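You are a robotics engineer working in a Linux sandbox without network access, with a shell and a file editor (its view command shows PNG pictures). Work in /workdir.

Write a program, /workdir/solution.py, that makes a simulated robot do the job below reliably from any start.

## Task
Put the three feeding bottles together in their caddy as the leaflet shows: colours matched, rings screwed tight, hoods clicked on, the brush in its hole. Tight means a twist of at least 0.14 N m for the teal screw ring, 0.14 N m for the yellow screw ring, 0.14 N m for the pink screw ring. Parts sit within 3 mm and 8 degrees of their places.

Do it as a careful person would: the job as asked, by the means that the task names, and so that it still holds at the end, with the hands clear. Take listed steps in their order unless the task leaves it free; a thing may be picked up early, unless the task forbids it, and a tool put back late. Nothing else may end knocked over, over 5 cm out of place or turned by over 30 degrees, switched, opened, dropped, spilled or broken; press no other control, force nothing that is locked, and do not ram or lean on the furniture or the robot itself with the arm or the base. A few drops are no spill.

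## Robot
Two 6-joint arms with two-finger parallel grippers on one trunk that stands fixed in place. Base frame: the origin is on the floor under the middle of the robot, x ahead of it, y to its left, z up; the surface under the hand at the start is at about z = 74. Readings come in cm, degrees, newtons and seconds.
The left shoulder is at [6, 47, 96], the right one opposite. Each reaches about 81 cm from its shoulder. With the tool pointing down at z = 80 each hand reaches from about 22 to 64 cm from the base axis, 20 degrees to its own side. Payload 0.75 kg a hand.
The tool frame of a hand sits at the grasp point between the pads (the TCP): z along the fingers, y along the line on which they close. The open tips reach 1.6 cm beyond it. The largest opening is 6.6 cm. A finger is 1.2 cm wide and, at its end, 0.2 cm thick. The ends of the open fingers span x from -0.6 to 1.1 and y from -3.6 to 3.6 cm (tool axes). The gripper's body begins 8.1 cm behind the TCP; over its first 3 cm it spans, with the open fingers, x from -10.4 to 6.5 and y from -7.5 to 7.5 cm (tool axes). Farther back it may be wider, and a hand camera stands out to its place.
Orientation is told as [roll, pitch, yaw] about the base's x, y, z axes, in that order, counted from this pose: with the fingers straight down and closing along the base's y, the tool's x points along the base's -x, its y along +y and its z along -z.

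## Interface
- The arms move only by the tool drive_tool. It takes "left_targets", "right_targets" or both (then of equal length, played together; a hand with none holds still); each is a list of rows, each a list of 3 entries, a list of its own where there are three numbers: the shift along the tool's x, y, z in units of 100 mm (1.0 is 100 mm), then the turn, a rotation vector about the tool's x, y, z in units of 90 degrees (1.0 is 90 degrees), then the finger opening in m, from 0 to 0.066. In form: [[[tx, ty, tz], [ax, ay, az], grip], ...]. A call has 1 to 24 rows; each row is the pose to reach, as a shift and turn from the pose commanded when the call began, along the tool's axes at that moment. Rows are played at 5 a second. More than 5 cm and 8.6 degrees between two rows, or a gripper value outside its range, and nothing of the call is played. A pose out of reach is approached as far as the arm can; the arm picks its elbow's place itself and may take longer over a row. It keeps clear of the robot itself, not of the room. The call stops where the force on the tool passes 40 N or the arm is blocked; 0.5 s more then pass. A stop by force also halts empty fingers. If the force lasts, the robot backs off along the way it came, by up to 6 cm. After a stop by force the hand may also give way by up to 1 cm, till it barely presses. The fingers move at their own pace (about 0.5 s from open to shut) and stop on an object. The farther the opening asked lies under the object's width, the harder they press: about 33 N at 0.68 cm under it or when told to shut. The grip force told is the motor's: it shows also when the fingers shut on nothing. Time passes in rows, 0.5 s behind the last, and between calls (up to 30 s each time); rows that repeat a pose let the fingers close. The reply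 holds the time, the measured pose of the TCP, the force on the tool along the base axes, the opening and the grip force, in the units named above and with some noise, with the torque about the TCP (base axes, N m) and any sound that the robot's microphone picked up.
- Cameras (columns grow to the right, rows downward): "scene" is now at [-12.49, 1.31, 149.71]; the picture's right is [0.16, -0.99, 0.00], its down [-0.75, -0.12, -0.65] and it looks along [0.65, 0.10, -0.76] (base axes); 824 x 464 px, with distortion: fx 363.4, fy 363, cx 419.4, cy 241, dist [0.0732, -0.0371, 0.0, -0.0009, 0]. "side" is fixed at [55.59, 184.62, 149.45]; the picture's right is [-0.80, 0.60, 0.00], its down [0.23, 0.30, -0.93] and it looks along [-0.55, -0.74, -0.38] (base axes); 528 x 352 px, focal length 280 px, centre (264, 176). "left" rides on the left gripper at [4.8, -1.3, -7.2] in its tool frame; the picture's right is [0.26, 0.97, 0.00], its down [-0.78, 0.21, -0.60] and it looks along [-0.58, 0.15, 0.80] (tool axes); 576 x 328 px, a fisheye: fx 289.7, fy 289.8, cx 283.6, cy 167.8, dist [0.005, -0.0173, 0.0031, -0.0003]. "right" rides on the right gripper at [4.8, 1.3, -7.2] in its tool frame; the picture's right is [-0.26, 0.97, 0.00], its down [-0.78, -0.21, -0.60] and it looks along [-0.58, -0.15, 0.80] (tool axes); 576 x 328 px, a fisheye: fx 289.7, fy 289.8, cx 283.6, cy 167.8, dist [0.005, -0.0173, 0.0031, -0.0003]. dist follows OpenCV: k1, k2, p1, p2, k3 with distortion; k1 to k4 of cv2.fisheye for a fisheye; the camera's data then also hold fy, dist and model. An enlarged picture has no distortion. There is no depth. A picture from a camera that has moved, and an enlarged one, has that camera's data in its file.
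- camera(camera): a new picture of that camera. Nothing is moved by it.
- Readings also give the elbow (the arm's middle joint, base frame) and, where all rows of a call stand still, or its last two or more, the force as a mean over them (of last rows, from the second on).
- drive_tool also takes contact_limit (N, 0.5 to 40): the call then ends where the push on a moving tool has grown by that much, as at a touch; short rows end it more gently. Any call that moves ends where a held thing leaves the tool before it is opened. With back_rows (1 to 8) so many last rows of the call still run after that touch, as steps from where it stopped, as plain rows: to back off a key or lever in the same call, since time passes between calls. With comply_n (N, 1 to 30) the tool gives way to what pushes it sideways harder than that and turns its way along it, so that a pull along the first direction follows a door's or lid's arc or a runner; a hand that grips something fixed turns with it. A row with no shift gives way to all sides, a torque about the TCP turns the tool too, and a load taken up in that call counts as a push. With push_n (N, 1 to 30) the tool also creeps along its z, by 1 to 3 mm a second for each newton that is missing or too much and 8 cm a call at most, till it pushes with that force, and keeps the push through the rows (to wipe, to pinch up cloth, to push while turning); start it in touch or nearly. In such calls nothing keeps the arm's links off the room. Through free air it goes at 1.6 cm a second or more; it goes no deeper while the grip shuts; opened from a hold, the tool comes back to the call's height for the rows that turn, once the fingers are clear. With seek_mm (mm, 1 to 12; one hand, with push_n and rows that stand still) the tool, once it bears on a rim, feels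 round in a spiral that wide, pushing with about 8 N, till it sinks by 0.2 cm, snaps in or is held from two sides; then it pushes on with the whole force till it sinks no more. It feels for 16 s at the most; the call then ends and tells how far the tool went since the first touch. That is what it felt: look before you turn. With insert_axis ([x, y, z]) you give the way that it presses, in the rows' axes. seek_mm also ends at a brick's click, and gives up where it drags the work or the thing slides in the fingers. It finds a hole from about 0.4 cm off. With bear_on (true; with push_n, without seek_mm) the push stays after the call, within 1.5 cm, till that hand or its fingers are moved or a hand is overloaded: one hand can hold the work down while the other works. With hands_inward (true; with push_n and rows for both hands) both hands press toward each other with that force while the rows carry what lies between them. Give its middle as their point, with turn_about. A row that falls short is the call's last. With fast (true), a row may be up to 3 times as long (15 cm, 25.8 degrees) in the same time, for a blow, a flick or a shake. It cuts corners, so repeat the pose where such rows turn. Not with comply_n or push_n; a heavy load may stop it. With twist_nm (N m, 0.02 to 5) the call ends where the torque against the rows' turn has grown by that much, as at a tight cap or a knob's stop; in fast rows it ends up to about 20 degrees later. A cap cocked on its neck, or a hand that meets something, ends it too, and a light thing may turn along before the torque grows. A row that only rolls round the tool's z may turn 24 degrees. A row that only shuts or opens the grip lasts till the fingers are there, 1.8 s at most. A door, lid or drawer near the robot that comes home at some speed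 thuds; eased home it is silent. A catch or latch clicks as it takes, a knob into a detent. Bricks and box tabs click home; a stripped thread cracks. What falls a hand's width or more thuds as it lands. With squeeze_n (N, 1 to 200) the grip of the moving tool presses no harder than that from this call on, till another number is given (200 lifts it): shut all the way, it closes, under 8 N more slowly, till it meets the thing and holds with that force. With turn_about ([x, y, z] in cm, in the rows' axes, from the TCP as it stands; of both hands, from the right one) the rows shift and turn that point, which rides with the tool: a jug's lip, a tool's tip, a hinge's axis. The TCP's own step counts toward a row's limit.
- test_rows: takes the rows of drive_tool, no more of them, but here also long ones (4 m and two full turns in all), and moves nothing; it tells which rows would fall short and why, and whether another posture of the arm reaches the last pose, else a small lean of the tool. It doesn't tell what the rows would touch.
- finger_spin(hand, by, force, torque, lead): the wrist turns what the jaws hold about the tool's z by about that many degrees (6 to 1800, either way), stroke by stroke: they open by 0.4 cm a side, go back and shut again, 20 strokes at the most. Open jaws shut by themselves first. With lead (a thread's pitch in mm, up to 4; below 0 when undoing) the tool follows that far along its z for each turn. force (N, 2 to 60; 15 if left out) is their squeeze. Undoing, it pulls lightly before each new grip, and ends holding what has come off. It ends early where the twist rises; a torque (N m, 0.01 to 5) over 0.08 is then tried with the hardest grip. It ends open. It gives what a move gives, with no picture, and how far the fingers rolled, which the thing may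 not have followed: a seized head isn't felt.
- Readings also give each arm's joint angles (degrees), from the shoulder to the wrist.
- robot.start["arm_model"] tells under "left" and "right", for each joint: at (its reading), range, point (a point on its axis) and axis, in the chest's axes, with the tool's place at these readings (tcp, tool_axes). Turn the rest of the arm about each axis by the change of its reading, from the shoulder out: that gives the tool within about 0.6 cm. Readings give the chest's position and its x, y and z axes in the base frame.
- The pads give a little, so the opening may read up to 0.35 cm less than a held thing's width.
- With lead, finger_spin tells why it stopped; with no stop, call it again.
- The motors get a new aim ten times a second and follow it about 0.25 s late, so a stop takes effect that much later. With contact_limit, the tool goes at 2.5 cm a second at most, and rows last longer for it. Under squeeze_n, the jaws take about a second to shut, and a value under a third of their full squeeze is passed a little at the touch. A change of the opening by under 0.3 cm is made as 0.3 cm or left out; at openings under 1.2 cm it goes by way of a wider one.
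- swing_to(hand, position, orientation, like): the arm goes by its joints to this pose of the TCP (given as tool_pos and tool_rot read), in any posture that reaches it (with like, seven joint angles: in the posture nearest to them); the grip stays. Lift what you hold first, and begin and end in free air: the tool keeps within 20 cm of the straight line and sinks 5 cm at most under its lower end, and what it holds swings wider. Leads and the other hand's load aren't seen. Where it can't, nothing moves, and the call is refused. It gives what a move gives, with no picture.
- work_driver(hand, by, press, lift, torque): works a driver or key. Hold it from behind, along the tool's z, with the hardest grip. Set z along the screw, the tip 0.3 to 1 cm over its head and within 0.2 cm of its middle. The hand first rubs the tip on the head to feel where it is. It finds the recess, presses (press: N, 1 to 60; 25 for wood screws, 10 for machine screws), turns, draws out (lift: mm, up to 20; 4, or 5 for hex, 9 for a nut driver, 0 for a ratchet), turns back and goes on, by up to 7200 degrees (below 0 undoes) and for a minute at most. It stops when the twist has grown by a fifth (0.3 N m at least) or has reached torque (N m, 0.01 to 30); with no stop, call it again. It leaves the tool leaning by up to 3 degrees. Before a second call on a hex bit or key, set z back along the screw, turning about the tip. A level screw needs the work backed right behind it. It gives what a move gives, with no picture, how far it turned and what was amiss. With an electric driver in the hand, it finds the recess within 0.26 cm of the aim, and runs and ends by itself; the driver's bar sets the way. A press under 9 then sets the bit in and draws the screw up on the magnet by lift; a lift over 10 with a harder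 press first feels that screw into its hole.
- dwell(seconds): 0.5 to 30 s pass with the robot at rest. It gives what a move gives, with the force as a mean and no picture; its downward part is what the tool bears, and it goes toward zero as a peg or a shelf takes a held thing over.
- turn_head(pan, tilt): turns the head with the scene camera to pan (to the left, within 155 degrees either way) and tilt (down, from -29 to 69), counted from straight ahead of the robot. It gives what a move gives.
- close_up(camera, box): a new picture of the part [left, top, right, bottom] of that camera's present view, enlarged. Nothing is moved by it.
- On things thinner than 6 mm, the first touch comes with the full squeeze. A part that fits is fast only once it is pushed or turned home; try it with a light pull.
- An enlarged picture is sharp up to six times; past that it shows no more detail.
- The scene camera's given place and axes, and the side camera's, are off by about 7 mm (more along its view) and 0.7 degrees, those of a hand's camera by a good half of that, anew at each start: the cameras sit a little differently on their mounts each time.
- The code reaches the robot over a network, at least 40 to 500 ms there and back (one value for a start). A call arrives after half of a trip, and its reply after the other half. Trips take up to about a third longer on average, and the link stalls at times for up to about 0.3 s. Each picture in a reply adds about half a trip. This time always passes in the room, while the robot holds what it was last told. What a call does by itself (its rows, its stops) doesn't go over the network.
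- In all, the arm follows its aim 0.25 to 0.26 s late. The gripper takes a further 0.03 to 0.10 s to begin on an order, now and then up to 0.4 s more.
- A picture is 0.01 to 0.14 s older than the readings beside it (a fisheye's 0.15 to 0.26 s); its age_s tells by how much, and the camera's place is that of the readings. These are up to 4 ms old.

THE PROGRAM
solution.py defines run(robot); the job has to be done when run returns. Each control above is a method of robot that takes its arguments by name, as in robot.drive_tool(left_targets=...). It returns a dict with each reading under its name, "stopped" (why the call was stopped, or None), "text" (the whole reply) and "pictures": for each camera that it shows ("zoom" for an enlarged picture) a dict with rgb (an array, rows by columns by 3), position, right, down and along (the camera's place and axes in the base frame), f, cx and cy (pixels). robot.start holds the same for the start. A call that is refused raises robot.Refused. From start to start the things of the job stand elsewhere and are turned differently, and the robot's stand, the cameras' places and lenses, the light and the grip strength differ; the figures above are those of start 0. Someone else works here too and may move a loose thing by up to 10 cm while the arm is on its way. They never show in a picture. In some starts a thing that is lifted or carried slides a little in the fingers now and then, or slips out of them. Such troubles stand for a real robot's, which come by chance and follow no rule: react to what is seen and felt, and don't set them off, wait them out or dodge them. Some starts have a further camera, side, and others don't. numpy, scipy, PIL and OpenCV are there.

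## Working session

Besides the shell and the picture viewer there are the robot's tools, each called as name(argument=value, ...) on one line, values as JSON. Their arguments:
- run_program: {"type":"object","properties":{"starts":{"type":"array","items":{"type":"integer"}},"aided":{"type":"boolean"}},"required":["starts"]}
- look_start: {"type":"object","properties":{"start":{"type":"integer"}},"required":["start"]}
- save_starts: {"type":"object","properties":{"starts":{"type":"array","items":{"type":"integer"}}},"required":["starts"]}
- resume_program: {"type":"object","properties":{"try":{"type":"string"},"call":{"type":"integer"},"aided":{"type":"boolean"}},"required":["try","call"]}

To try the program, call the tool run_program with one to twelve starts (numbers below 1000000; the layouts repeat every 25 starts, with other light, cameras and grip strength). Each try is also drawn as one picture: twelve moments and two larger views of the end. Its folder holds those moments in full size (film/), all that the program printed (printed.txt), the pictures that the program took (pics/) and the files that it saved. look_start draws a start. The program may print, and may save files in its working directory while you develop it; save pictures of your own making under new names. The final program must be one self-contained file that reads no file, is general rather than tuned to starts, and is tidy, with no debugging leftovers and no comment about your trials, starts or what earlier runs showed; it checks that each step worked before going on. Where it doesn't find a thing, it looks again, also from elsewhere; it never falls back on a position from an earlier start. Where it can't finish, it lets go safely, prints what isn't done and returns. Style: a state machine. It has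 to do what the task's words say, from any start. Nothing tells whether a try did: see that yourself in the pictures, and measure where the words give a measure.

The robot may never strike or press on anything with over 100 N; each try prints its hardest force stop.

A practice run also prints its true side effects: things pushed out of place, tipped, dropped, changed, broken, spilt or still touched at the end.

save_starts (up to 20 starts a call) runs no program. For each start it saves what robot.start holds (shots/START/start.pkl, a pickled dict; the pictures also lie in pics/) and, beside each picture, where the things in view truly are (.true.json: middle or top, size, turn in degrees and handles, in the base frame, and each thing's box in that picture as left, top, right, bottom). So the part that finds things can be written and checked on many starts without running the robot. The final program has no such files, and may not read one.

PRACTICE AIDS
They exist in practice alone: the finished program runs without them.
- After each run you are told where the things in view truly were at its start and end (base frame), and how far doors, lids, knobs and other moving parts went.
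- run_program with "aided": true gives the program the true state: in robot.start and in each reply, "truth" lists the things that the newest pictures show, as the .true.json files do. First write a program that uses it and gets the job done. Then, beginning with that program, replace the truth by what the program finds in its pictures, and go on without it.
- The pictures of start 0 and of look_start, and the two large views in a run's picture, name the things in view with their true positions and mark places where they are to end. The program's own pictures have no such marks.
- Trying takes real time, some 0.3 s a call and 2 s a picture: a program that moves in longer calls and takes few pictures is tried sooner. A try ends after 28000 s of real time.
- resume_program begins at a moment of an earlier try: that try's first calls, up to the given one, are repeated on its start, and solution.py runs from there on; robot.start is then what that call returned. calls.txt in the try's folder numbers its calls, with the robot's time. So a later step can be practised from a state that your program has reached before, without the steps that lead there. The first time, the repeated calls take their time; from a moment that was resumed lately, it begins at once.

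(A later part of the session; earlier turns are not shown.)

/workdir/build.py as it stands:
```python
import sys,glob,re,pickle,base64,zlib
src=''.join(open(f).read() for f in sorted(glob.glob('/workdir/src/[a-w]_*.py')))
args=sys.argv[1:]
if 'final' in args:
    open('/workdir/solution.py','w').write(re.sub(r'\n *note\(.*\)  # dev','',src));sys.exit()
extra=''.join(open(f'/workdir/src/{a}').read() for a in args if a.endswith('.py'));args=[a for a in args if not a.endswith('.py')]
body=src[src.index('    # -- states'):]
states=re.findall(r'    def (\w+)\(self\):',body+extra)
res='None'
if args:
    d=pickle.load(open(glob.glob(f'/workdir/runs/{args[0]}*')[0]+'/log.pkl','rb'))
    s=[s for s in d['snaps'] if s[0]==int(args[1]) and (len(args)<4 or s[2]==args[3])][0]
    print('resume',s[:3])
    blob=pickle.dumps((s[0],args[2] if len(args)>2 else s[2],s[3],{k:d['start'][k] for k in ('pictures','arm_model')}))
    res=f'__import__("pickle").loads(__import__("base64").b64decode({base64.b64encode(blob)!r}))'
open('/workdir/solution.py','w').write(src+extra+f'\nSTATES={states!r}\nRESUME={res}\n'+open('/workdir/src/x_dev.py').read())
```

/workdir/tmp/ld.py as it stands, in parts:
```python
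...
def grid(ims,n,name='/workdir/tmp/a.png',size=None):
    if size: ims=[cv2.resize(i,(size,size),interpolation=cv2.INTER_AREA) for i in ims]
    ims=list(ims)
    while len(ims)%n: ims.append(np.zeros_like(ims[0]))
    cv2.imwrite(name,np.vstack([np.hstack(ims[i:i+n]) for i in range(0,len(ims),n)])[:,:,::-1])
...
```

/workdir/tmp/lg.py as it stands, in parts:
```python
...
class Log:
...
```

resume_program(try="016_start0", call=742, aided=true)

```text
start 0: the program ran to its end; ended at 1378 s after 11 calls; force stops 0; side effects: feeders teal hood is still touched; feeders teat2 is still touched; picture: runs/017_start0/film.png
truly, at the start (base frame, cm): teal feeding bottle middle [40.5, 35.3, 80.4], turned 12.0 degrees; vent tube middle [32.1, 26.1, 76.3], turned -54.0 degrees; bottle teat middle [27.5, 2.9, 77.0], turned 100.0 degrees; yellow feeding bottle middle [57.8, 29.1, 80.4], turned -167.0 degrees; vent tube middle [56.0, 38.3, 77.7], turned -57.0 degrees; bottle teat middle [33.8, 34.8, 77.0], turned -97.0 degrees; pink feeding bottle middle [46.3, 20.1, 80.4], turned 60.0 degrees; vent tube middle [59.6, 8.9, 75.7], turned 51.0 degrees; bottle teat middle [39.0, -1.7, 77.0], turned 107.0 degrees; teat brush middle [33.5, -13.0, 80.9], turned -90.0 degrees; teal screw ring middle [49.7, -21.0, 76.3], turned 115.0 degrees; teal teat hood middle [42.5, -31.8, 77.1], turned -55.0 degrees; yellow screw ring middle [28.1, -20.2, 76.3], turned 105.0 degrees; yellow teat hood middle [49.4, -41.9, 76.1], turned 116.0 degrees; pink screw ring middle [39.6, -23.1, 76.3], turned -112.0 degrees; pink teat hood middle [56.7, -32.9, 77.1], turned 59.0 degrees
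truly, at the end (base frame, cm): teal feeding bottle middle [48.5, 10.1, 81.1], turned 152.0 degrees; vent tube middle [48.6, 1.7, 84.0], turned 55.0 degrees; bottle teat middle [48.4, 9.9, 88.8], turned -94.0 degrees; yellow feeding bottle middle [48.6, 1.7, 81.1], turned 154.0 degrees; vent tube middle [48.7, -6.7, 84.0], turned 13.0 degrees; bottle teat middle [48.7, -6.6, 88.8], turned -38.0 degrees; pink feeding bottle middle [48.7, -6.7, 81.1], turned 41.0 degrees; vent tube middle [48.5, 10.0, 84.1], turned -5.0 degrees; bottle teat middle [48.6, 2.6, 89.2], turned 112.0 degrees; teat brush middle [33.5, -13.0, 80.9], turned -90.0 degrees; teal screw ring middle [48.4, 10.0, 86.7], turned 79.0 degrees; teal teat hood middle [48.3, 9.9, 89.5], turned -164.0 degrees; yellow screw ring middle [28.1, -20.2, 76.3], turned 105.0 degrees; pink screw ring middle [39.6, -23.1, 76.3], turned -113.0 degrees; pink teat hood middle [56.7, -32.9, 77.1], turned 59.0 degrees; bottle caddy middle [48.0, -0.5, 76.5], turned -90.0 degrees
Traceback (most recent call last):
  File "solution.py", line 1730, in run
    try: job.run()
         ~~~~~~~^^
  File "solution.py", line 1628, in run
    state = state()
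  File "solution.py", line 1711, in g
    try: return f(self)
                ~^^^^^^
  File "solution.py", line 1650, in release
    self.arm.follow([q] * 2, press=[10, 0]); rep(self, 'eased')
    ~~~~~~~~~~~~~~~^^^^^^^^^^^^^^^^^^^^^^^^
  File "solution.py", line 282, in follow
    return self.send(aims, opening, **options)
           ~~~~~~~~~^^^^^^^^^^^^^^^^^^^^^^^^^^
  File "solution.py", line 1736, in _logged
    r = _send(self, aims, opening, **o)
  File "solution.py", line 264, in send
    reply = self.robot.drive_tool(**{self.name + "_targets": rows}, **options)
  File "solution.py", line 1670, in call
    r = f(**kw)
Refused: row 1 steps farther than a row can; nothing moved

calls 753 time 1378 cpu 0 views 0
```

```bash
cd /workdir && grep -v STATE runs/017_start0/notes.txt | cut -c1-260; cd tmp; python3 - <<'EOF'
from lg import *
L=Log(17,0);n=max(L.d['views']);a=cv2.imread(L.files[n])[::-1,::-1,::-1];L=Log(16,0);b=cv2.imread(L.files[753])[::-1,::-1,::-1];grid([b,a],2)
EOF
```

```text
[743 1369s] down ([48.7, 10.2, 89.6], -165.0, 2) gap 5.0 31.9 F [0.5, 0.8, 4.8] at [0.18 0.08 0.  ]  
[744 1370s] press 4 ([48.7, 10.2, 89.6], -165.0, 1) gap 5.0 31.9 F [1.0, 1.2, 8.4] at [ 0.18  0.06 -0.02]  
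[745 1371s] press 8 ([48.7, 10.2, 89.5], -166.0, 1) gap 5.0 32.3 F [3.4, 3.7, 14.1] at [ 0.14 -0.   -0.08]  
[746 1372s] press 12 ([48.6, 10.2, 89.5], -165.0, 1) gap 5.0 31.7 F [-2.5, -4.6, 15.4] at [ 0.11 -0.01 -0.08]  
[747 1373s] press 15 ([48.5, 10.0, 89.6], -165.0, 1) gap 5.0 32.5 F [8.7, 11.1, 11.0] at [-0.04 -0.18 -0.01]  
[748 1374s] press 18 ([48.4, 10.0, 89.5], -165.0, 1) gap 5.0 32.4 F [-3.3, -5.9, 22.5] at [-0.1  -0.22 -0.13]  ['heard: snap', 'heard']
[749 1375s] press 21 ([48.4, 9.9, 89.4], -165.0, 1) gap 5.0 31.9 F [-5.5, -6.8, 25.0] at [-0.12 -0.25 -0.15]  
[750 1376s] press 24 ([48.4, 10.0, 89.4], -165.0, 1) gap 5.0 32.3 F [0.5, 0.0, 29.1] at [-0.13 -0.25 -0.16]  
[751 1377s] press 27 ([48.4, 9.9, 89.4], -164.0, 2) gap 5.0 32.8 F [5.1, 5.8, 31.4] at [-0.2  -0.28 -0.35]  
[752 1378s] press 30 ([48.3, 9.9, 89.5], -164.0, 2) gap 5.0 32.3 F [2.7, 1.9, 33.0] at [-0.22 -0.37 -0.42]  Traceback (most recent call last):
  File "<stdin>", line 2, in <module>
ValueError: max() iterable argument is empty
```

View /workdir/tmp/a.png

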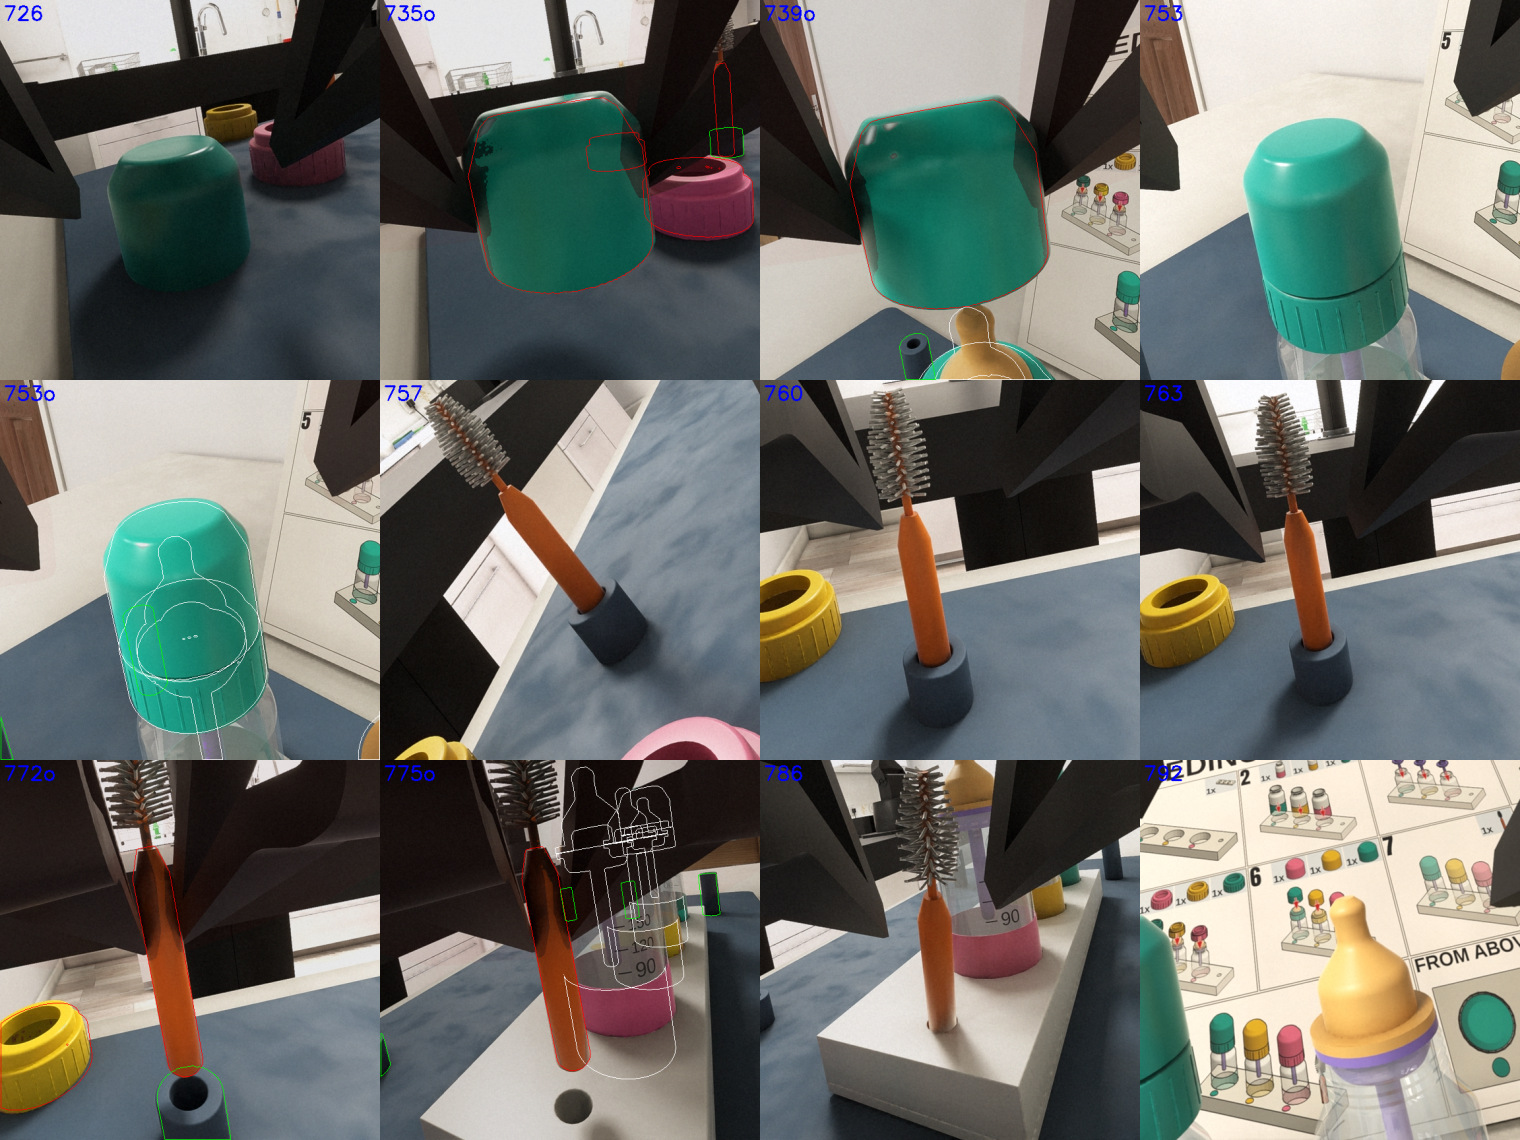

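```bash
cd /workdir && wc -l src/*.py build.py && cat src/a_geom.py src/b_arm.py
```

```text
  126 src/a_geom.py
  202 src/b_arm.py
  316 src/c_view.py
  189 src/d_parts.py
  261 src/e_scene.py
  223 src/f_plan.py
  315 src/g_job.py
   23 src/x_base.py
   23 src/x_body.py
   80 src/x_dev.py
   72 src/x_gather.py
   24 src/x_screw.py
   16 build.py
 1870 total
import collections
import copy
import functools
import itertools
import math

import cv2
import numpy as np
from scipy.ndimage import map_coordinates
from scipy.spatial.transform import Rotation

# Lengths are in cm and angles in degrees. A pose is a 4 x 4 matrix in the base frame.
UP = np.array([0.0, 0.0, 1.0])
TOOL_DOWN = np.diag([-1.0, 1.0, -1.0])
HANDS = ("left", "right")


# ---------------------------------------------------------------- geometry

def unit(v):
    v = np.asarray(v, float)
    return v / np.maximum(np.linalg.norm(v, axis=-1, keepdims=True), 1e-12)


def norm(v):
    return np.linalg.norm(v, axis=-1)


def angle(a, b):
    return np.degrees(np.arccos(np.clip(np.sum(unit(a) * unit(b), -1), -1, 1)))


def turn(vector):
    """Rotation matrix of a rotation vector."""
    return Rotation.from_rotvec(vector, degrees=True).as_matrix()


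def turn_of(matrix):
    return Rotation.from_matrix(matrix).as_rotvec(degrees=True)


def about(axis, degrees):
    """Rotation matrices about coordinate axis 0, 1 or 2."""
    a = np.radians(degrees)
    i, j = (axis + 1) % 3, (axis + 2) % 3
    m = np.zeros(np.shape(a) + (3, 3))
    m[..., axis, axis] = 1
    m[..., i, i] = m[..., j, j] = np.cos(a)
    m[..., j, i] = np.sin(a)
    m[..., i, j] = -np.sin(a)
    return m


def aligning(a, b):
    """The least rotation that takes direction a to direction b."""
    axis = np.cross(a, b)
    if norm(axis) < 1e-9:
        axis = frame_on(a)[:, 0]
    return turn(unit(axis) * angle(a, b))


def frame_on(z):
    """Some rotation matrix whose third column is z."""
    z = unit(z)
    x = unit(np.cross([0, 1, 0] if abs(z[1]) < 0.9 else [1, 0, 0], z))
    return np.c_[x, np.cross(z, x), z]


def pose(rotation=np.eye(3), position=(0, 0, 0)):
    rotation, position = np.asarray(rotation, float), np.asarray(position, float)
    m = np.zeros(np.broadcast_shapes(rotation.shape[:-2], position.shape[:-1]) + (4, 4))
    m[..., :3, :3], m[..., :3, 3], m[..., 3, 3] = rotation, position, 1
    return m


def inverse(m):
    back = np.swapaxes(m[..., :3, :3], -1, -2)
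    return pose(back, -(back @ m[..., :3, 3:])[..., 0])


def apply(m, points):
    """Points (n x 3) moved by one pose or by a stack of poses."""
    return points @ np.swapaxes(m[..., :3, :3], -1, -2) + m[..., None, :3, 3]


def shifted(m, shift):
    out = m.copy()
    out[..., :3, 3] += shift
    return out


def backed(m, distance):
    """The tool pose drawn back along its own fingers."""
    return shifted(m, -distance * m[..., :3, 2])


def nudged(m, step):
    """The pose shifted by step[:3] and turned about its origin by step[3:]."""
    return pose(turn(step[3:]) @ m[:3, :3], m[:3, 3] + step[:3])


def between(a, b, shares):
    shares = np.asarray(shares, float)[:, None]
    spin = turn_of(b[:3, :3] @ a[:3, :3].T)
    return pose(turn(shares * spin) @ a[:3, :3], a[:3, 3] + shares * (b[:3, 3] - a[:3, 3]))


def gap_between(a, b):
    """Distance and angle between two poses."""
    return norm(a[:3, 3] - b[:3, 3]), norm(turn_of(a[:3, :3].T @ b[:3, :3]))


def pointing(azimuth, tilt, roll=0.0):
    """Tool axes with the fingers tilted from straight down toward an azimuth."""
    return about(2, azimuth) @ about(1, -np.asarray(tilt)) @ TOOL_DOWN @ about(2, roll)


def gauss_newton(residuals, x, rounds, step=1e-3):
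    """Least squares by numeric derivatives; gives the solution and its information matrix."""
    x = np.array(x, float)
    for _ in range(rounds):
        r = residuals(x)
        jac = np.array([residuals(x + step * e) - r for e in np.eye(len(x))]).T / step
        info = jac.T @ jac
        x -= np.linalg.solve(info + 1e-9 * np.eye(len(x)), jac.T @ r)
    return x, info


# ---------------------------------------------------------------- the arms

JOINTS = [0, 1, 3, 4, 5, 6]
FULL_OPENING = 6.6
# Calibration of an arm: joint offsets, shift and tilt of its foot, shift and turn of its camera.
CALIBRATION_SPREAD = np.array([1, 1, 1, 2.5, 2.5, 3] + [0.2] * 3 + [0.35] * 2 + [0.35] * 3 + [0.35] * 3)
JOINT_STIFFNESS = np.array([1.4, 4.6, 3.9, 0.95, 0.95, 0.17])  # N m a degree


class Setback(Exception):
    """A step did not work; the state machine decides how to go on."""


class Arm:
    """One arm: its kinematics, its calibration and its moves, all in true poses."""

    def __init__(self, robot, name):
        self.robot, self.name = robot, name
        model = robot.start["arm_model"][name]
        point = np.array(model["point"])
        at = np.array(model["at"])[JOINTS]
        chest = np.round(robot.start["chest position"], 1)
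        self.side = np.sign(point[1, 1])
        self.mirror = np.array([-self.side, 1, 1, -self.side, 1, -self.side])
        self.limits = np.array(model["range"])[JOINTS]
        self.shoulder = point[1] + chest
        self.upper = norm(point[3] - point[1])
        self.fore = norm(point[5] - point[3])
        self.hand = norm(model["tcp"] - point[5])
        out, _, up = (point[3] - point[1]) @ about(2, at[0] * self.mirror[0])
        self.bend = math.degrees(math.atan2(out, up)) - at[1]
        tool = self.forward(at)
        self.mount = inverse(tool) @ picture_pose(robot.start["pictures"][name])
        self.calibration = np.zeros(len(CALIBRATION_SPREAD))
        self.white = np.ones(3)
        self.opening = FULL_OPENING
        self.lead = np.zeros(6)
        self.aim = None
        self.note(robot.start)

    # -- kinematics of the readings

    def links(self, q):
        """Elbow, wrist and tool axes for joint angles."""
        a = np.asarray(q, float) * self.mirror
        waist = about(2, a[..., 0])
        elbow = self.shoulder + self.upper * (waist @ about(1, a[..., 1] + self.bend))[..., 2]
        forearm = waist @ about(1, a[..., 1] + a[..., 2])
        axes = forearm @ about(2, a[..., 3]) @ about(1, a[..., 4]) @ about(2, a[..., 5])
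        return elbow, elbow + self.fore * forearm[..., 2], axes

    def forward(self, q):
        _, wrist, axes = self.links(q)
        return pose(axes, wrist + self.hand * axes[..., 2])

    def backward(self, tool):
        """Joint angles with the elbow up, and the reach that the wrist has to spare."""
        w = tool[..., :3, 3] - self.hand * tool[..., :3, 2] - self.shoulder
        far = norm(w)
        inner = np.arccos(np.clip((self.upper ** 2 + far ** 2 - self.fore ** 2)
                                  / (2 * self.upper * far), -1, 1))
        outer = np.arccos(np.clip((far ** 2 - self.upper ** 2 - self.fore ** 2)
                                  / (2 * self.upper * self.fore), -1, 1))
        waist = np.degrees(np.arctan2(w[..., 1], w[..., 0]))
        lean = np.degrees(np.arctan2(norm(w[..., :2]), w[..., 2]) - inner) - self.bend
        elbow = np.degrees(outer) + self.bend
        m = np.swapaxes(about(2, waist) @ about(1, lean + elbow), -1, -2) @ tool[..., :3, :3]
        wrist = np.degrees([np.arctan2(m[..., 1, 2], m[..., 0, 2]),
                            np.arccos(np.clip(m[..., 2, 2], -1, 1)),
                            np.arctan2(m[..., 2, 1], -m[..., 2, 0])])
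        return np.stack([waist, lean, elbow, *wrist], -1) * self.mirror, self.upper + self.fore - far

    # -- kinematics of the true poses

    def tool_at(self, q, calibration=None):
        c = self.calibration if calibration is None else calibration
        return self.foot(c) @ self.forward(q + c[:6])

    def foot(self, c):
        tilt = about(0, c[9]) @ about(1, c[10])
        return pose(tilt, self.shoulder + c[6:9] - tilt @ self.shoulder)

    def camera_mount(self, calibration=None):
        c = self.calibration if calibration is None else calibration
        return nudged(self.mount, c[11:])

    def joints_for(self, tool):
        q, spare = self.backward(inverse(self.foot(self.calibration)) @ tool)
        return q - self.calibration[:6], spare

    def ease(self, tool):
        """Reach to spare at a pose; below zero where a joint is near its stop or the wrist is straight."""
        q, spare = self.joints_for(tool)
        room = (np.minimum(q - self.limits[:, 0], self.limits[:, 1] - q) - [5, 1, 24, 50, 5, 6]).min(-1)
        return np.minimum(spare - 0.6, np.minimum(room, q[..., 4] - 12) / 3)

    @property
    def tool(self):
        return self.tool_at(self.q)

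    # -- readings

    def note(self, reply):
        """Take in a reply; the finer position reading sharpens the rounded joint angles."""
        q = np.array(reply[self.name + "_joint angles"], float)[JOINTS]
        places = self.forward(q + np.r_[np.zeros((1, 6)), 0.01 * np.eye(6)])[:, :3, 3]
        slope = (places[1:] - places[0]).T / 0.01
        miss = reply[self.name + "_tool_pos"] - places[0]
        self.q = q + slope.T @ np.linalg.solve(slope @ slope.T + 0.02 * np.eye(3), miss)
        self.gap = reply[self.name + "_finger_gap"]
        self.reply = reply

    # -- moves

    def slack(self, q):
        """How far each joint sags behind its aim, and half the width of its friction band."""
        elbow, wrist, axes = self.links(q)
        load = (0.075 * norm((elbow - self.shoulder)[:2]) + 0.125 * norm((wrist - self.shoulder)[:2])
                + 0.7 * norm(axes[:2, 2]))
        return (np.array([0, 0.16 * load - 0.05, 0.55, 0, 0.05, 0]),
                np.array([0.15, 0.105 * load, 0.3, 0.15, 0.15, 0.18]))

    def wind_up(self, q, press):
        """How far the aims must lie beyond the joints for the tool to press straight down with a force."""
        heights = self.forward(q + np.r_[np.zeros((1, 6)), 0.01 * np.eye(6)])[:, 2, 3] / 100
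        return -press * (heights[1:] - heights[0]) / math.radians(0.01) / JOINT_STIFFNESS

    def send(self, aims, opening=None, **options):
        """Drive through joint aims; gives the reason if the robot stopped on the way."""
        self.opening = self.opening if opening is None else opening
        for first in range(0, len(aims), 24):
            chunk = np.asarray(aims[first:first + 24])
            steps = inverse(self.forward(self.aim)) @ self.forward(chunk)
            rows = [[(s[:3, 3] / 10).tolist(), (turn_of(s[:3, :3]) / 90).tolist(), self.opening / 100]
                    for s in steps]
            reply = self.robot.drive_tool(**{self.name + "_targets": rows}, **options)
            self.note(reply)
            self.aim = chunk[-1]
            stopped = reply["stopped"] or ("out of reach" in reply["text"] and "out of reach")
            if stopped:
                self.aim, self.lead = self.q - self.slack(self.q)[0], np.zeros(6)
                return stopped
        return None

    def follow(self, path, opening=None, press=0.0, **options):
        """Drive along joint angles, leading each joint by its sag and friction, and pressing down by so many N."""
        aims, last = [], self.q
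        for q, force in zip(path, np.broadcast_to(press, len(path))):
            sag, band = self.slack(q)
            moving = abs(q - last) > 0.03
            self.lead = np.where(moving, np.sign(q - last), self.lead)
            last = np.where(moving, q, last)
            aims.append(q - sag + self.lead * band + self.wind_up(q, force))
        return self.send(aims, opening, **options)

    def joint_path(self, start, goal, pace=1.0):
        """Joint angles from start to goal, spaced as rows, with a gentle start and end."""
        tools = self.forward(np.linspace(start, goal, 9))
        length, spin = np.max([gap_between(a, b) for a, b in zip(tools, tools[1:])], 0) * 8
        count = int(max(length / 3.0, spin / 5.5) / pace) + 1
        shares = np.r_[0.4, np.arange(1, count + 1) - 0.1, count + 0.45, count + 0.7] / (count + 0.7)
        return start + shares[:, None] * (goal - start)

    def line(self, goal, pace=1.0, start=None):
        """Joint angles along a straight line of the tool, pace cm a row."""
        start = self.tool if start is None else start
        length, spin = gap_between(start, goal)
        count = int(max(length / pace, spin / min(4 * pace, 5))) + 1
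        return self.joints_for(between(start, goal, np.arange(1, count + 1) / count))[0]

    def settle(self, goal, within=0.07, tries=6, height=0.15):
        """Correct until the tool stands at the goal; gives the distance that remains sideways."""
        for attempt in range(tries + 1):
            tool = self.tool
            miss = goal[:3, 3] - tool[:3, 3]
            skew = gap_between(tool, goal)[1]
            if attempt == tries or (norm(miss[:2]) < within and abs(miss[2]) < height and skew < 1.0):
                return norm(miss[:2])
            want = self.joints_for(goal if skew > 0.7 else pose(tool[:3, :3], goal[:3, 3]))[0]
            sag, band = self.slack(want)
            way, lead = np.sign(want - self.q), self.aim + sag - self.q
            moving = abs(want - self.q) > np.array([0.025, 0.05, 0.05, 0.1, 0.1, 0.1])
            self.lead = np.where(moving, way, self.lead)
            aim = want - sag + way * np.clip(way * lead, 0.9 * band, 2.0 * band + 0.3)
            self.send([np.where(moving, aim, self.aim)])

    def swing(self, goal):
        """Go to a pose by the robot's own joint move, which also tells the aim afresh."""
        q = self.joints_for(goal)[0]
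        aim = q - self.slack(q)[0]
        tool = self.forward(aim)
        angles = Rotation.from_matrix(tool[:3, :3] @ TOOL_DOWN).as_euler("xyz", degrees=True)
        self.note(self.robot.swing_to(hand=self.name, position=tool[:3, 3].tolist(),
                                      orientation=angles.tolist(), like=np.insert(aim, 2, 0).tolist()))
        self.aim, self.lead = aim, np.zeros(6)

    def grip(self, opening, **options):
        """Set the fingers and wait for them."""
        self.send([self.aim] * 4, opening, **options)
        return self.gap
```

```bash
cd /workdir && cat src/c_view.py
```

```text
# ---------------------------------------------------------------- pictures

def picture_pose(picture):
    u, _, v = np.linalg.svd(np.c_[picture["right"], picture["down"], picture["along"]])
    return pose(u @ v, picture["position"])


def lens_pixels(lens, points):
    """Pixels of points in a camera's own axes."""
    x, y, z = np.moveaxis(points, -1, 0)
    if "dist" in lens:
        r = np.maximum(np.hypot(x, y), 1e-9)
        theta = np.arctan2(r, z)
        scale = theta * np.polyval([*lens["dist"][3::-1], 1], np.minimum(theta, 1.4) ** 2) / r
    else:
        scale = 1 / np.maximum(z, 0.3)
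    return np.stack([lens["cx"] + lens["f"] * scale * x, lens["cy"] + lens["f"] * scale * y], -1)


# The corners of the finger on the +y side, in tool axes, with the jaws shut.
FINGER = np.array([[x, y, z] for z, xs, ys in ((1.6, (-0.5, 0.85), (0, 0.25)), (-2.5, (-2.3, 2.2), (0.3, 2.2)),
                                              (-4.6, (-3.0, 2.6), (0.5, 2.7))) for x in xs for y in ys])


class View:
    """An enlarged, undistorted picture from a hand camera."""

    def __init__(self, arm, picture):
        self.arm, self.rgb = arm, picture["rgb"]
        self.lens = {key: picture[key] for key in ("f", "cx", "cy")}
        self.q = arm.backward(picture_pose(picture) @ inverse(arm.mount))[0]
        self.gap = arm.gap
        self.outlines = {}
        self.update()

    def hsv(self):
        balanced = (self.rgb / (255 * self.arm.white)).astype(np.float32)
        return cv2.split(cv2.cvtColor(cv2.GaussianBlur(balanced, (0, 0), 0.8), cv2.COLOR_RGB2HSV))

    def blind(self):
        """Where the hand's own fingers hide the view."""
        mask = np.zeros(self.rgb.shape[:2], np.uint8)
        for side in (1, -1):
            corners = (FINGER[:, None] + ball([0, self.gap / 2, 0], 0.2)).reshape(-1, 3) * [1, side, 1]
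            pixels = np.clip(self.pixels(apply(self.tool, corners)), -3e4, 3e4)
            cv2.fillConvexPoly(mask, cv2.convexHull(pixels.astype(np.int32)), 1)
        return mask > 0

    def readable(self):
        """Where there is light enough to tell a colour."""
        return ~self.blind & (self.hsv[2] > 0.13)

    def masks(self):
        """Where each colour shows."""
        hue, saturation, _ = self.hsv

        def within(low, high, least):
            return (hue > low) & (hue < high) & (saturation > least) & self.readable

        def cleaned(mask):
            return cv2.morphologyEx(mask.astype(np.uint8), cv2.MORPH_OPEN, np.ones((3, 3))) > 0

        warm, golden = within(27, 62, 0.3), hue + 35 * saturation > 63
        orange = cleaned(within(8, 29, 0.5) & (hue < 9 + 28 * saturation))
        tan = cleaned(warm & ~golden & ~orange)
        return {"teal": cleaned(within(150, 192, 0.3)), "pink": cleaned(within(315, 358, 0.24)),
                "yellow": cleaned(warm & ~tan & ~orange & (saturation > 0.38)), "tan": tan, "orange": orange,
                "purple": cleaned(within(232, 285, 0.18))}

    def sharp(self):
        """Where the colour changes abruptly, away from the fingers."""
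        smooth = cv2.GaussianBlur(self.rgb.astype(np.float32), (0, 0), 1.2)
        change = norm(np.concatenate([cv2.Sobel(smooth, -1, 1, 0), cv2.Sobel(smooth, -1, 0, 1)], -1)) / 8
        near_fingers = cv2.dilate(self.blind.astype(np.uint8), np.ones((5, 5))) > 0
        return (change > 1.5 + 0.015 * norm(smooth)) & ~near_fingers

    def outline(self, mask):
        """The places between the pixels where the patches of a mask end at a sharp edge."""
        if id(mask) not in self.outlines:
            whole = filled(mask)
            across = np.argwhere((whole[:, 1:] != whole[:, :-1]) & self.sharp[:, 1:]) + [0, 0.5]
            down = np.argwhere((whole[1:] != whole[:-1]) & self.sharp[1:]) + [0.5, 0]
            self.outlines[id(mask)] = mask, np.vstack([across, down])[:, ::-1]
        return self.outlines[id(mask)][1]

    def update(self):
        """Take the camera's pose from the arm's present calibration."""
        self.tool = self.arm.tool_at(self.q)
        self.camera = self.tool @ self.arm.camera_mount()
        self.eye = self.camera[:3, 3]

    def pixels(self, points, camera=None):
        camera = self.camera if camera is None else camera
        return lens_pixels(self.lens, (points - camera[:3, 3]) @ camera[:3, :3])

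    def rays(self, pixels):
        flat = (np.asarray(pixels, float) - [self.lens["cx"], self.lens["cy"]]) / self.lens["f"]
        return unit(np.concatenate([flat, np.ones_like(flat[..., :1])], -1) @ self.camera[:3, :3].T)

    def on_level(self, pixels, height):
        rays = self.rays(pixels)
        return self.eye + rays * (height - self.eye[2]) / np.minimum(rays[..., 2:], -1e-3)

    def inside(self, pixels, border=0):
        size = np.array(self.rgb.shape[1::-1])
        return np.all((pixels >= border) & (pixels <= size - 1 - border), -1)

    def shows(self, mask, pixels):
        """The mask at these pixels; false outside the picture."""
        at = np.clip(np.round(pixels), 0, np.array(mask.shape[::-1]) - 1).astype(int)
        return mask[at[..., 1], at[..., 0]] & self.inside(pixels)

    @staticmethod
    def sample(image, pixels):
        return map_coordinates(image, [pixels[..., 1], pixels[..., 0]], order=1, mode="nearest")


def photograph(arm, points, margin=6):
    """A picture of the part of the hand camera's view that holds the points."""
    whole = arm.robot.start["pictures"][arm.name]
    camera = arm.tool @ arm.camera_mount()
    pixels = lens_pixels(whole, (points - camera[:3, 3]) @ camera[:3, :3])
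    size = np.array(whole["rgb"].shape[1::-1])
    low = np.clip(pixels.min(0) - margin, 0, size - 50)
    high = np.clip(pixels.max(0) + margin, low + 50, size)
    reply = arm.robot.close_up(camera=arm.name, box=[int(v) for v in (*low, *high)])
    return View(arm, reply["pictures"]["zoom"])


def looking_at(arm, target, distance, azimuth, tilt, roll=0.0):
    """The tool pose that shows a target just beyond the finger tips, at that distance."""
    axes = pointing(azimuth, tilt, roll)
    sight = unit([-0.27, 0.07 * arm.side, 1])
    return pose(axes, target - axes @ (arm.mount[:3, 3] + distance * sight))


def filled(mask):
    """The mask with its holes closed."""
    outlines, _ = cv2.findContours(mask.astype(np.uint8), cv2.RETR_EXTERNAL, cv2.CHAIN_APPROX_SIMPLE)
    return cv2.drawContours(np.zeros(mask.shape, np.uint8), outlines, -1, 1, -1) > 0


def ball(centre, radius):
    return np.asarray(centre) + radius * unit([p for p in itertools.product((-1, 0, 1), repeat=3) if any(p)])


# ---------------------------------------------------------------- the caddy

# In the caddy's axes: origin on its top at the middle hole, x away from the dots, y along the row.
HOLE_PITCH, HOLE_RADIUS = 8.5, 2.757
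DOT_X, DOT_RADIUS = -3.983, 0.79
BRUSH_HOLE_Y, BRUSH_HOLE_RADIUS = -15.1, 0.652
CADDY_LOW, CADDY_HIGH = np.array([-5.31, -17.51, -3.0]), np.array([4.12, 12.9, 0.0])
DOTS = np.array([[DOT_X, i * HOLE_PITCH, 0] for i in (1, 0, -1)])
CADDY_CORNERS = np.array([[x, y, 0] for x, y in ((CADDY_LOW[0], CADDY_LOW[1]), (CADDY_LOW[0], CADDY_HIGH[1]),
                                                 (CADDY_HIGH[0], CADDY_HIGH[1]), (CADDY_HIGH[0], CADDY_LOW[1]))])
COLOURS = ("teal", "yellow", "pink")


def caddy_outline():
    """Points on the edges of the caddy's white top, and their directions into the white."""
    points, inward = [], []
    circles = [([0, dot[1], 0], HOLE_RADIUS, 32) for dot in DOTS] + [(dot, DOT_RADIUS, 20) for dot in DOTS]
    for centre, radius, count in circles + [([0, BRUSH_HOLE_Y, 0], BRUSH_HOLE_RADIUS, 16)]:
        out = about(2, np.arange(count) * 360 / count)[:, :, 0]
        points.append(centre + radius * out)
        inward.append(out)
    for a, b in zip(CADDY_CORNERS, np.roll(CADDY_CORNERS, -1, 0)):
        shares = np.linspace(0.03, 0.97, int(2 * norm(b - a)))[:, None]
        points.append(a + shares * (b - a))
        inward.append(np.tile(unit(np.cross(b - a, UP)), (len(shares), 1)))
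    return np.vstack(points), np.vstack(inward)


CADDY_EDGES, CADDY_INWARD = caddy_outline()


def coloured_dots(view):
    """Round coloured patches on white, as (colour, pixel, area)."""
    hue, saturation, _ = view.hsv
    found = []
    for colour, middle in zip(COLOURS, (172, 47, 338)):
        mask = (abs((hue - middle + 180) % 360 - 180) < 22) & (saturation > 0.27)
        count, labels, stats, centres = cv2.connectedComponentsWithStats(mask.astype(np.uint8))
        for i in range(1, count):
            if 30 < stats[i, 4] < 5000:
                patch = (labels == i).astype(np.uint8)
                rim = cv2.dilate(patch, np.ones((9, 9))) > cv2.dilate(patch, np.ones((5, 5)))
                if np.median(saturation[rim]) < 0.24:
                    found.append((colour, centres[i], stats[i, 4]))
    return found


def row_of_dots(view, height, radius, pitch):
    """Three evenly spaced dots of the three colours: the row's pose, its colours from the left, its places."""
    dots = []
    for colour, pixel, area in coloured_dots(view):
        place = view.on_level(pixel, height)
        across, down = view.on_level(pixel + np.eye(2), height) - place
        if 0.5 < area * norm(np.cross(across, down)) / (math.pi * radius ** 2) < 2.2:
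            dots.append((colour, place))
    best, least = None, 0.29 * pitch
    for row in itertools.permutations(dots, 3):
        a, b, c = (place for _, place in row)
        if len({colour for colour, _ in row}) == 3 and a[1] > c[1]:
            error = abs(norm(a - c) / 2 - pitch) + 1.5 * norm(a + c - 2 * b)
            if error < least:
                along = unit(a - c)
                axes = np.c_[np.cross(along, UP), along, UP]
                best, least = (pose(axes, b), [colour for colour, _ in row], np.array([a, b, c])), error
    return best


def camera_by_caddy(view, camera, reach=(14, 8, 4, 2)):
    """Refine a camera pose, given in the caddy's axes, on the caddy's edges.

    Gives the pose and the information on it, or None where the edges do not fit."""
    white = view.rgb.min(2).astype(np.float32)
    for width in reach:
        at = view.pixels(CADDY_EDGES, camera)
        along = unit(view.pixels(CADDY_EDGES + 0.01 * np.cross(CADDY_INWARD, UP), camera) - at)
        normal = along[:, ::-1] * [1, -1]
        normal *= np.sign(np.sum((view.pixels(CADDY_EDGES + 0.01 * CADDY_INWARD, camera) - at) * normal, 1))[:, None]
        offsets = np.arange(-width - 2, width + 2.1, 0.5)
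        lines = at[:, None] + offsets[:, None] * normal[:, None]
        shade = sum(view.sample(white, lines + k * along[:, None]) for k in (-1, 0, 1)) / 3
        seen = view.inside(lines).all(1)
        if seen.sum() < 100:
            return None
        level = np.median(shade[seen, -1])
        rise = (shade[:, 3:-2] - shade[:, :-5]) * (shade[:, 5:] > 0.88 * level)
        seen &= rise.max(1) > 0.04 * level
        edge = at + (offsets[0] + 0.75 + 0.5 * peak_of(shade[:, 3:-2] - shade[:, :-5], rise.argmax(1)))[:, None] * normal
        if seen.sum() < 100:
            return None

        def misses(step):
            return np.sum((view.pixels(CADDY_EDGES[seen], nudged(camera, step)) - edge[seen]) * normal[seen], 1)

        step = np.zeros(6)
        for _ in range(3):
            weight = 1 / np.hypot(misses(step) / (0.2 * width), 1)
            step, info = gauss_newton(lambda s: weight * misses(s), step, 1)
        miss = abs(misses(step))
        camera = nudged(camera, step)
    return (camera, info) if np.median(miss) < 0.35 and (miss < 0.6).sum() > 130 else None


def peak_of(rows, index):
    """The place of each row's peak near its index, between the samples."""
    index = np.clip(index, 1, rows.shape[1] - 2)
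    a, b, c = (rows[np.arange(len(rows)), index + k] for k in (-1, 0, 1))
    return index + np.clip(0.5 * (a - c) / np.minimum(a - 2 * b + c, -1e-6), -1, 1)


def sight_caddy(view, top):
    """Find the caddy in a picture: the camera's pose in the caddy's axes, its information, the colours."""
    rough = row_of_dots(view, top, DOT_RADIUS, HOLE_PITCH)
    if rough is None:
        return None
    row, colours, places = rough
    camera, pixels = shifted(inverse(row) @ view.camera, DOTS[1]), view.pixels(places)
    step, _ = gauss_newton(lambda s: np.r_[(view.pixels(DOTS, nudged(camera, s)) - pixels).ravel(),
                                           s[:3] / 3, s[3:] / 3], np.zeros(6), 4)
    fit = camera_by_caddy(view, nudged(camera, step))
    return fit and (*fit, colours)


def white_of(view, camera):
    """The camera's colour cast, from the caddy's white top."""
    pixels = view.pixels(CADDY_EDGES + 0.3 * CADDY_INWARD, camera)
    colours = np.stack([view.sample(view.rgb[..., i].astype(float), pixels[view.shows(~view.blind, pixels)])
                        for i in range(3)], -1)
    return np.median(colours / np.maximum(colours[:, 1:2], 1), 0)


def calibrate(arms, sightings, caddy):
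    """Fit the arms' calibrations and the caddy's pose to sightings (view, camera in caddy, information)."""
    size = len(CALIBRATION_SPREAD)
    model_noise = np.diag([0.035] * 3 + [0.05] * 3) ** 2
    weights = [np.linalg.cholesky(np.linalg.inv(0.3 * np.linalg.inv(info) + model_noise)).T
               for _, _, info in sightings]
    spread = np.r_[20, 20, 0.4, 10, np.tile(CALIBRATION_SPREAD, len(arms))]

    def placed(x):
        return nudged(caddy, np.r_[x[:3], 0, 0, x[3]])

    def misses(x):
        out = []
        for i, arm in enumerate(arms):
            own = [k for k, s in enumerate(sightings) if s[0].arm is arm]
            if own:
                c = x[4 + i * size:4 + (i + 1) * size]
                told = (inverse(placed(x)) @ arm.tool_at(np.array([sightings[k][0].q for k in own]), c)
                        @ arm.camera_mount(c))
                seen = np.array([sightings[k][1] for k in own])
                steps = np.c_[told[:, :3, 3] - seen[:, :3, 3],
                              turn_of(told[:, :3, :3] @ np.swapaxes(seen[:, :3, :3], 1, 2))]
                out += [weights[k] @ step for k, step in zip(own, steps)]
        return np.array(out)

    x = np.r_[np.zeros(4), np.concatenate([arm.calibration for arm in arms])]
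    trust = np.ones((len(sightings), 1))
    for _ in range(5):
        x, _ = gauss_newton(lambda v: np.r_[(trust * misses(v)).ravel(), v / spread], x, 1)
        trust = 1 / np.hypot(norm(misses(x)) / 4, 1)[:, None]
    for i, arm in enumerate(arms):
        arm.calibration = x[4 + i * size:4 + (i + 1) * size]
    return placed(x), norm(misses(x))
```

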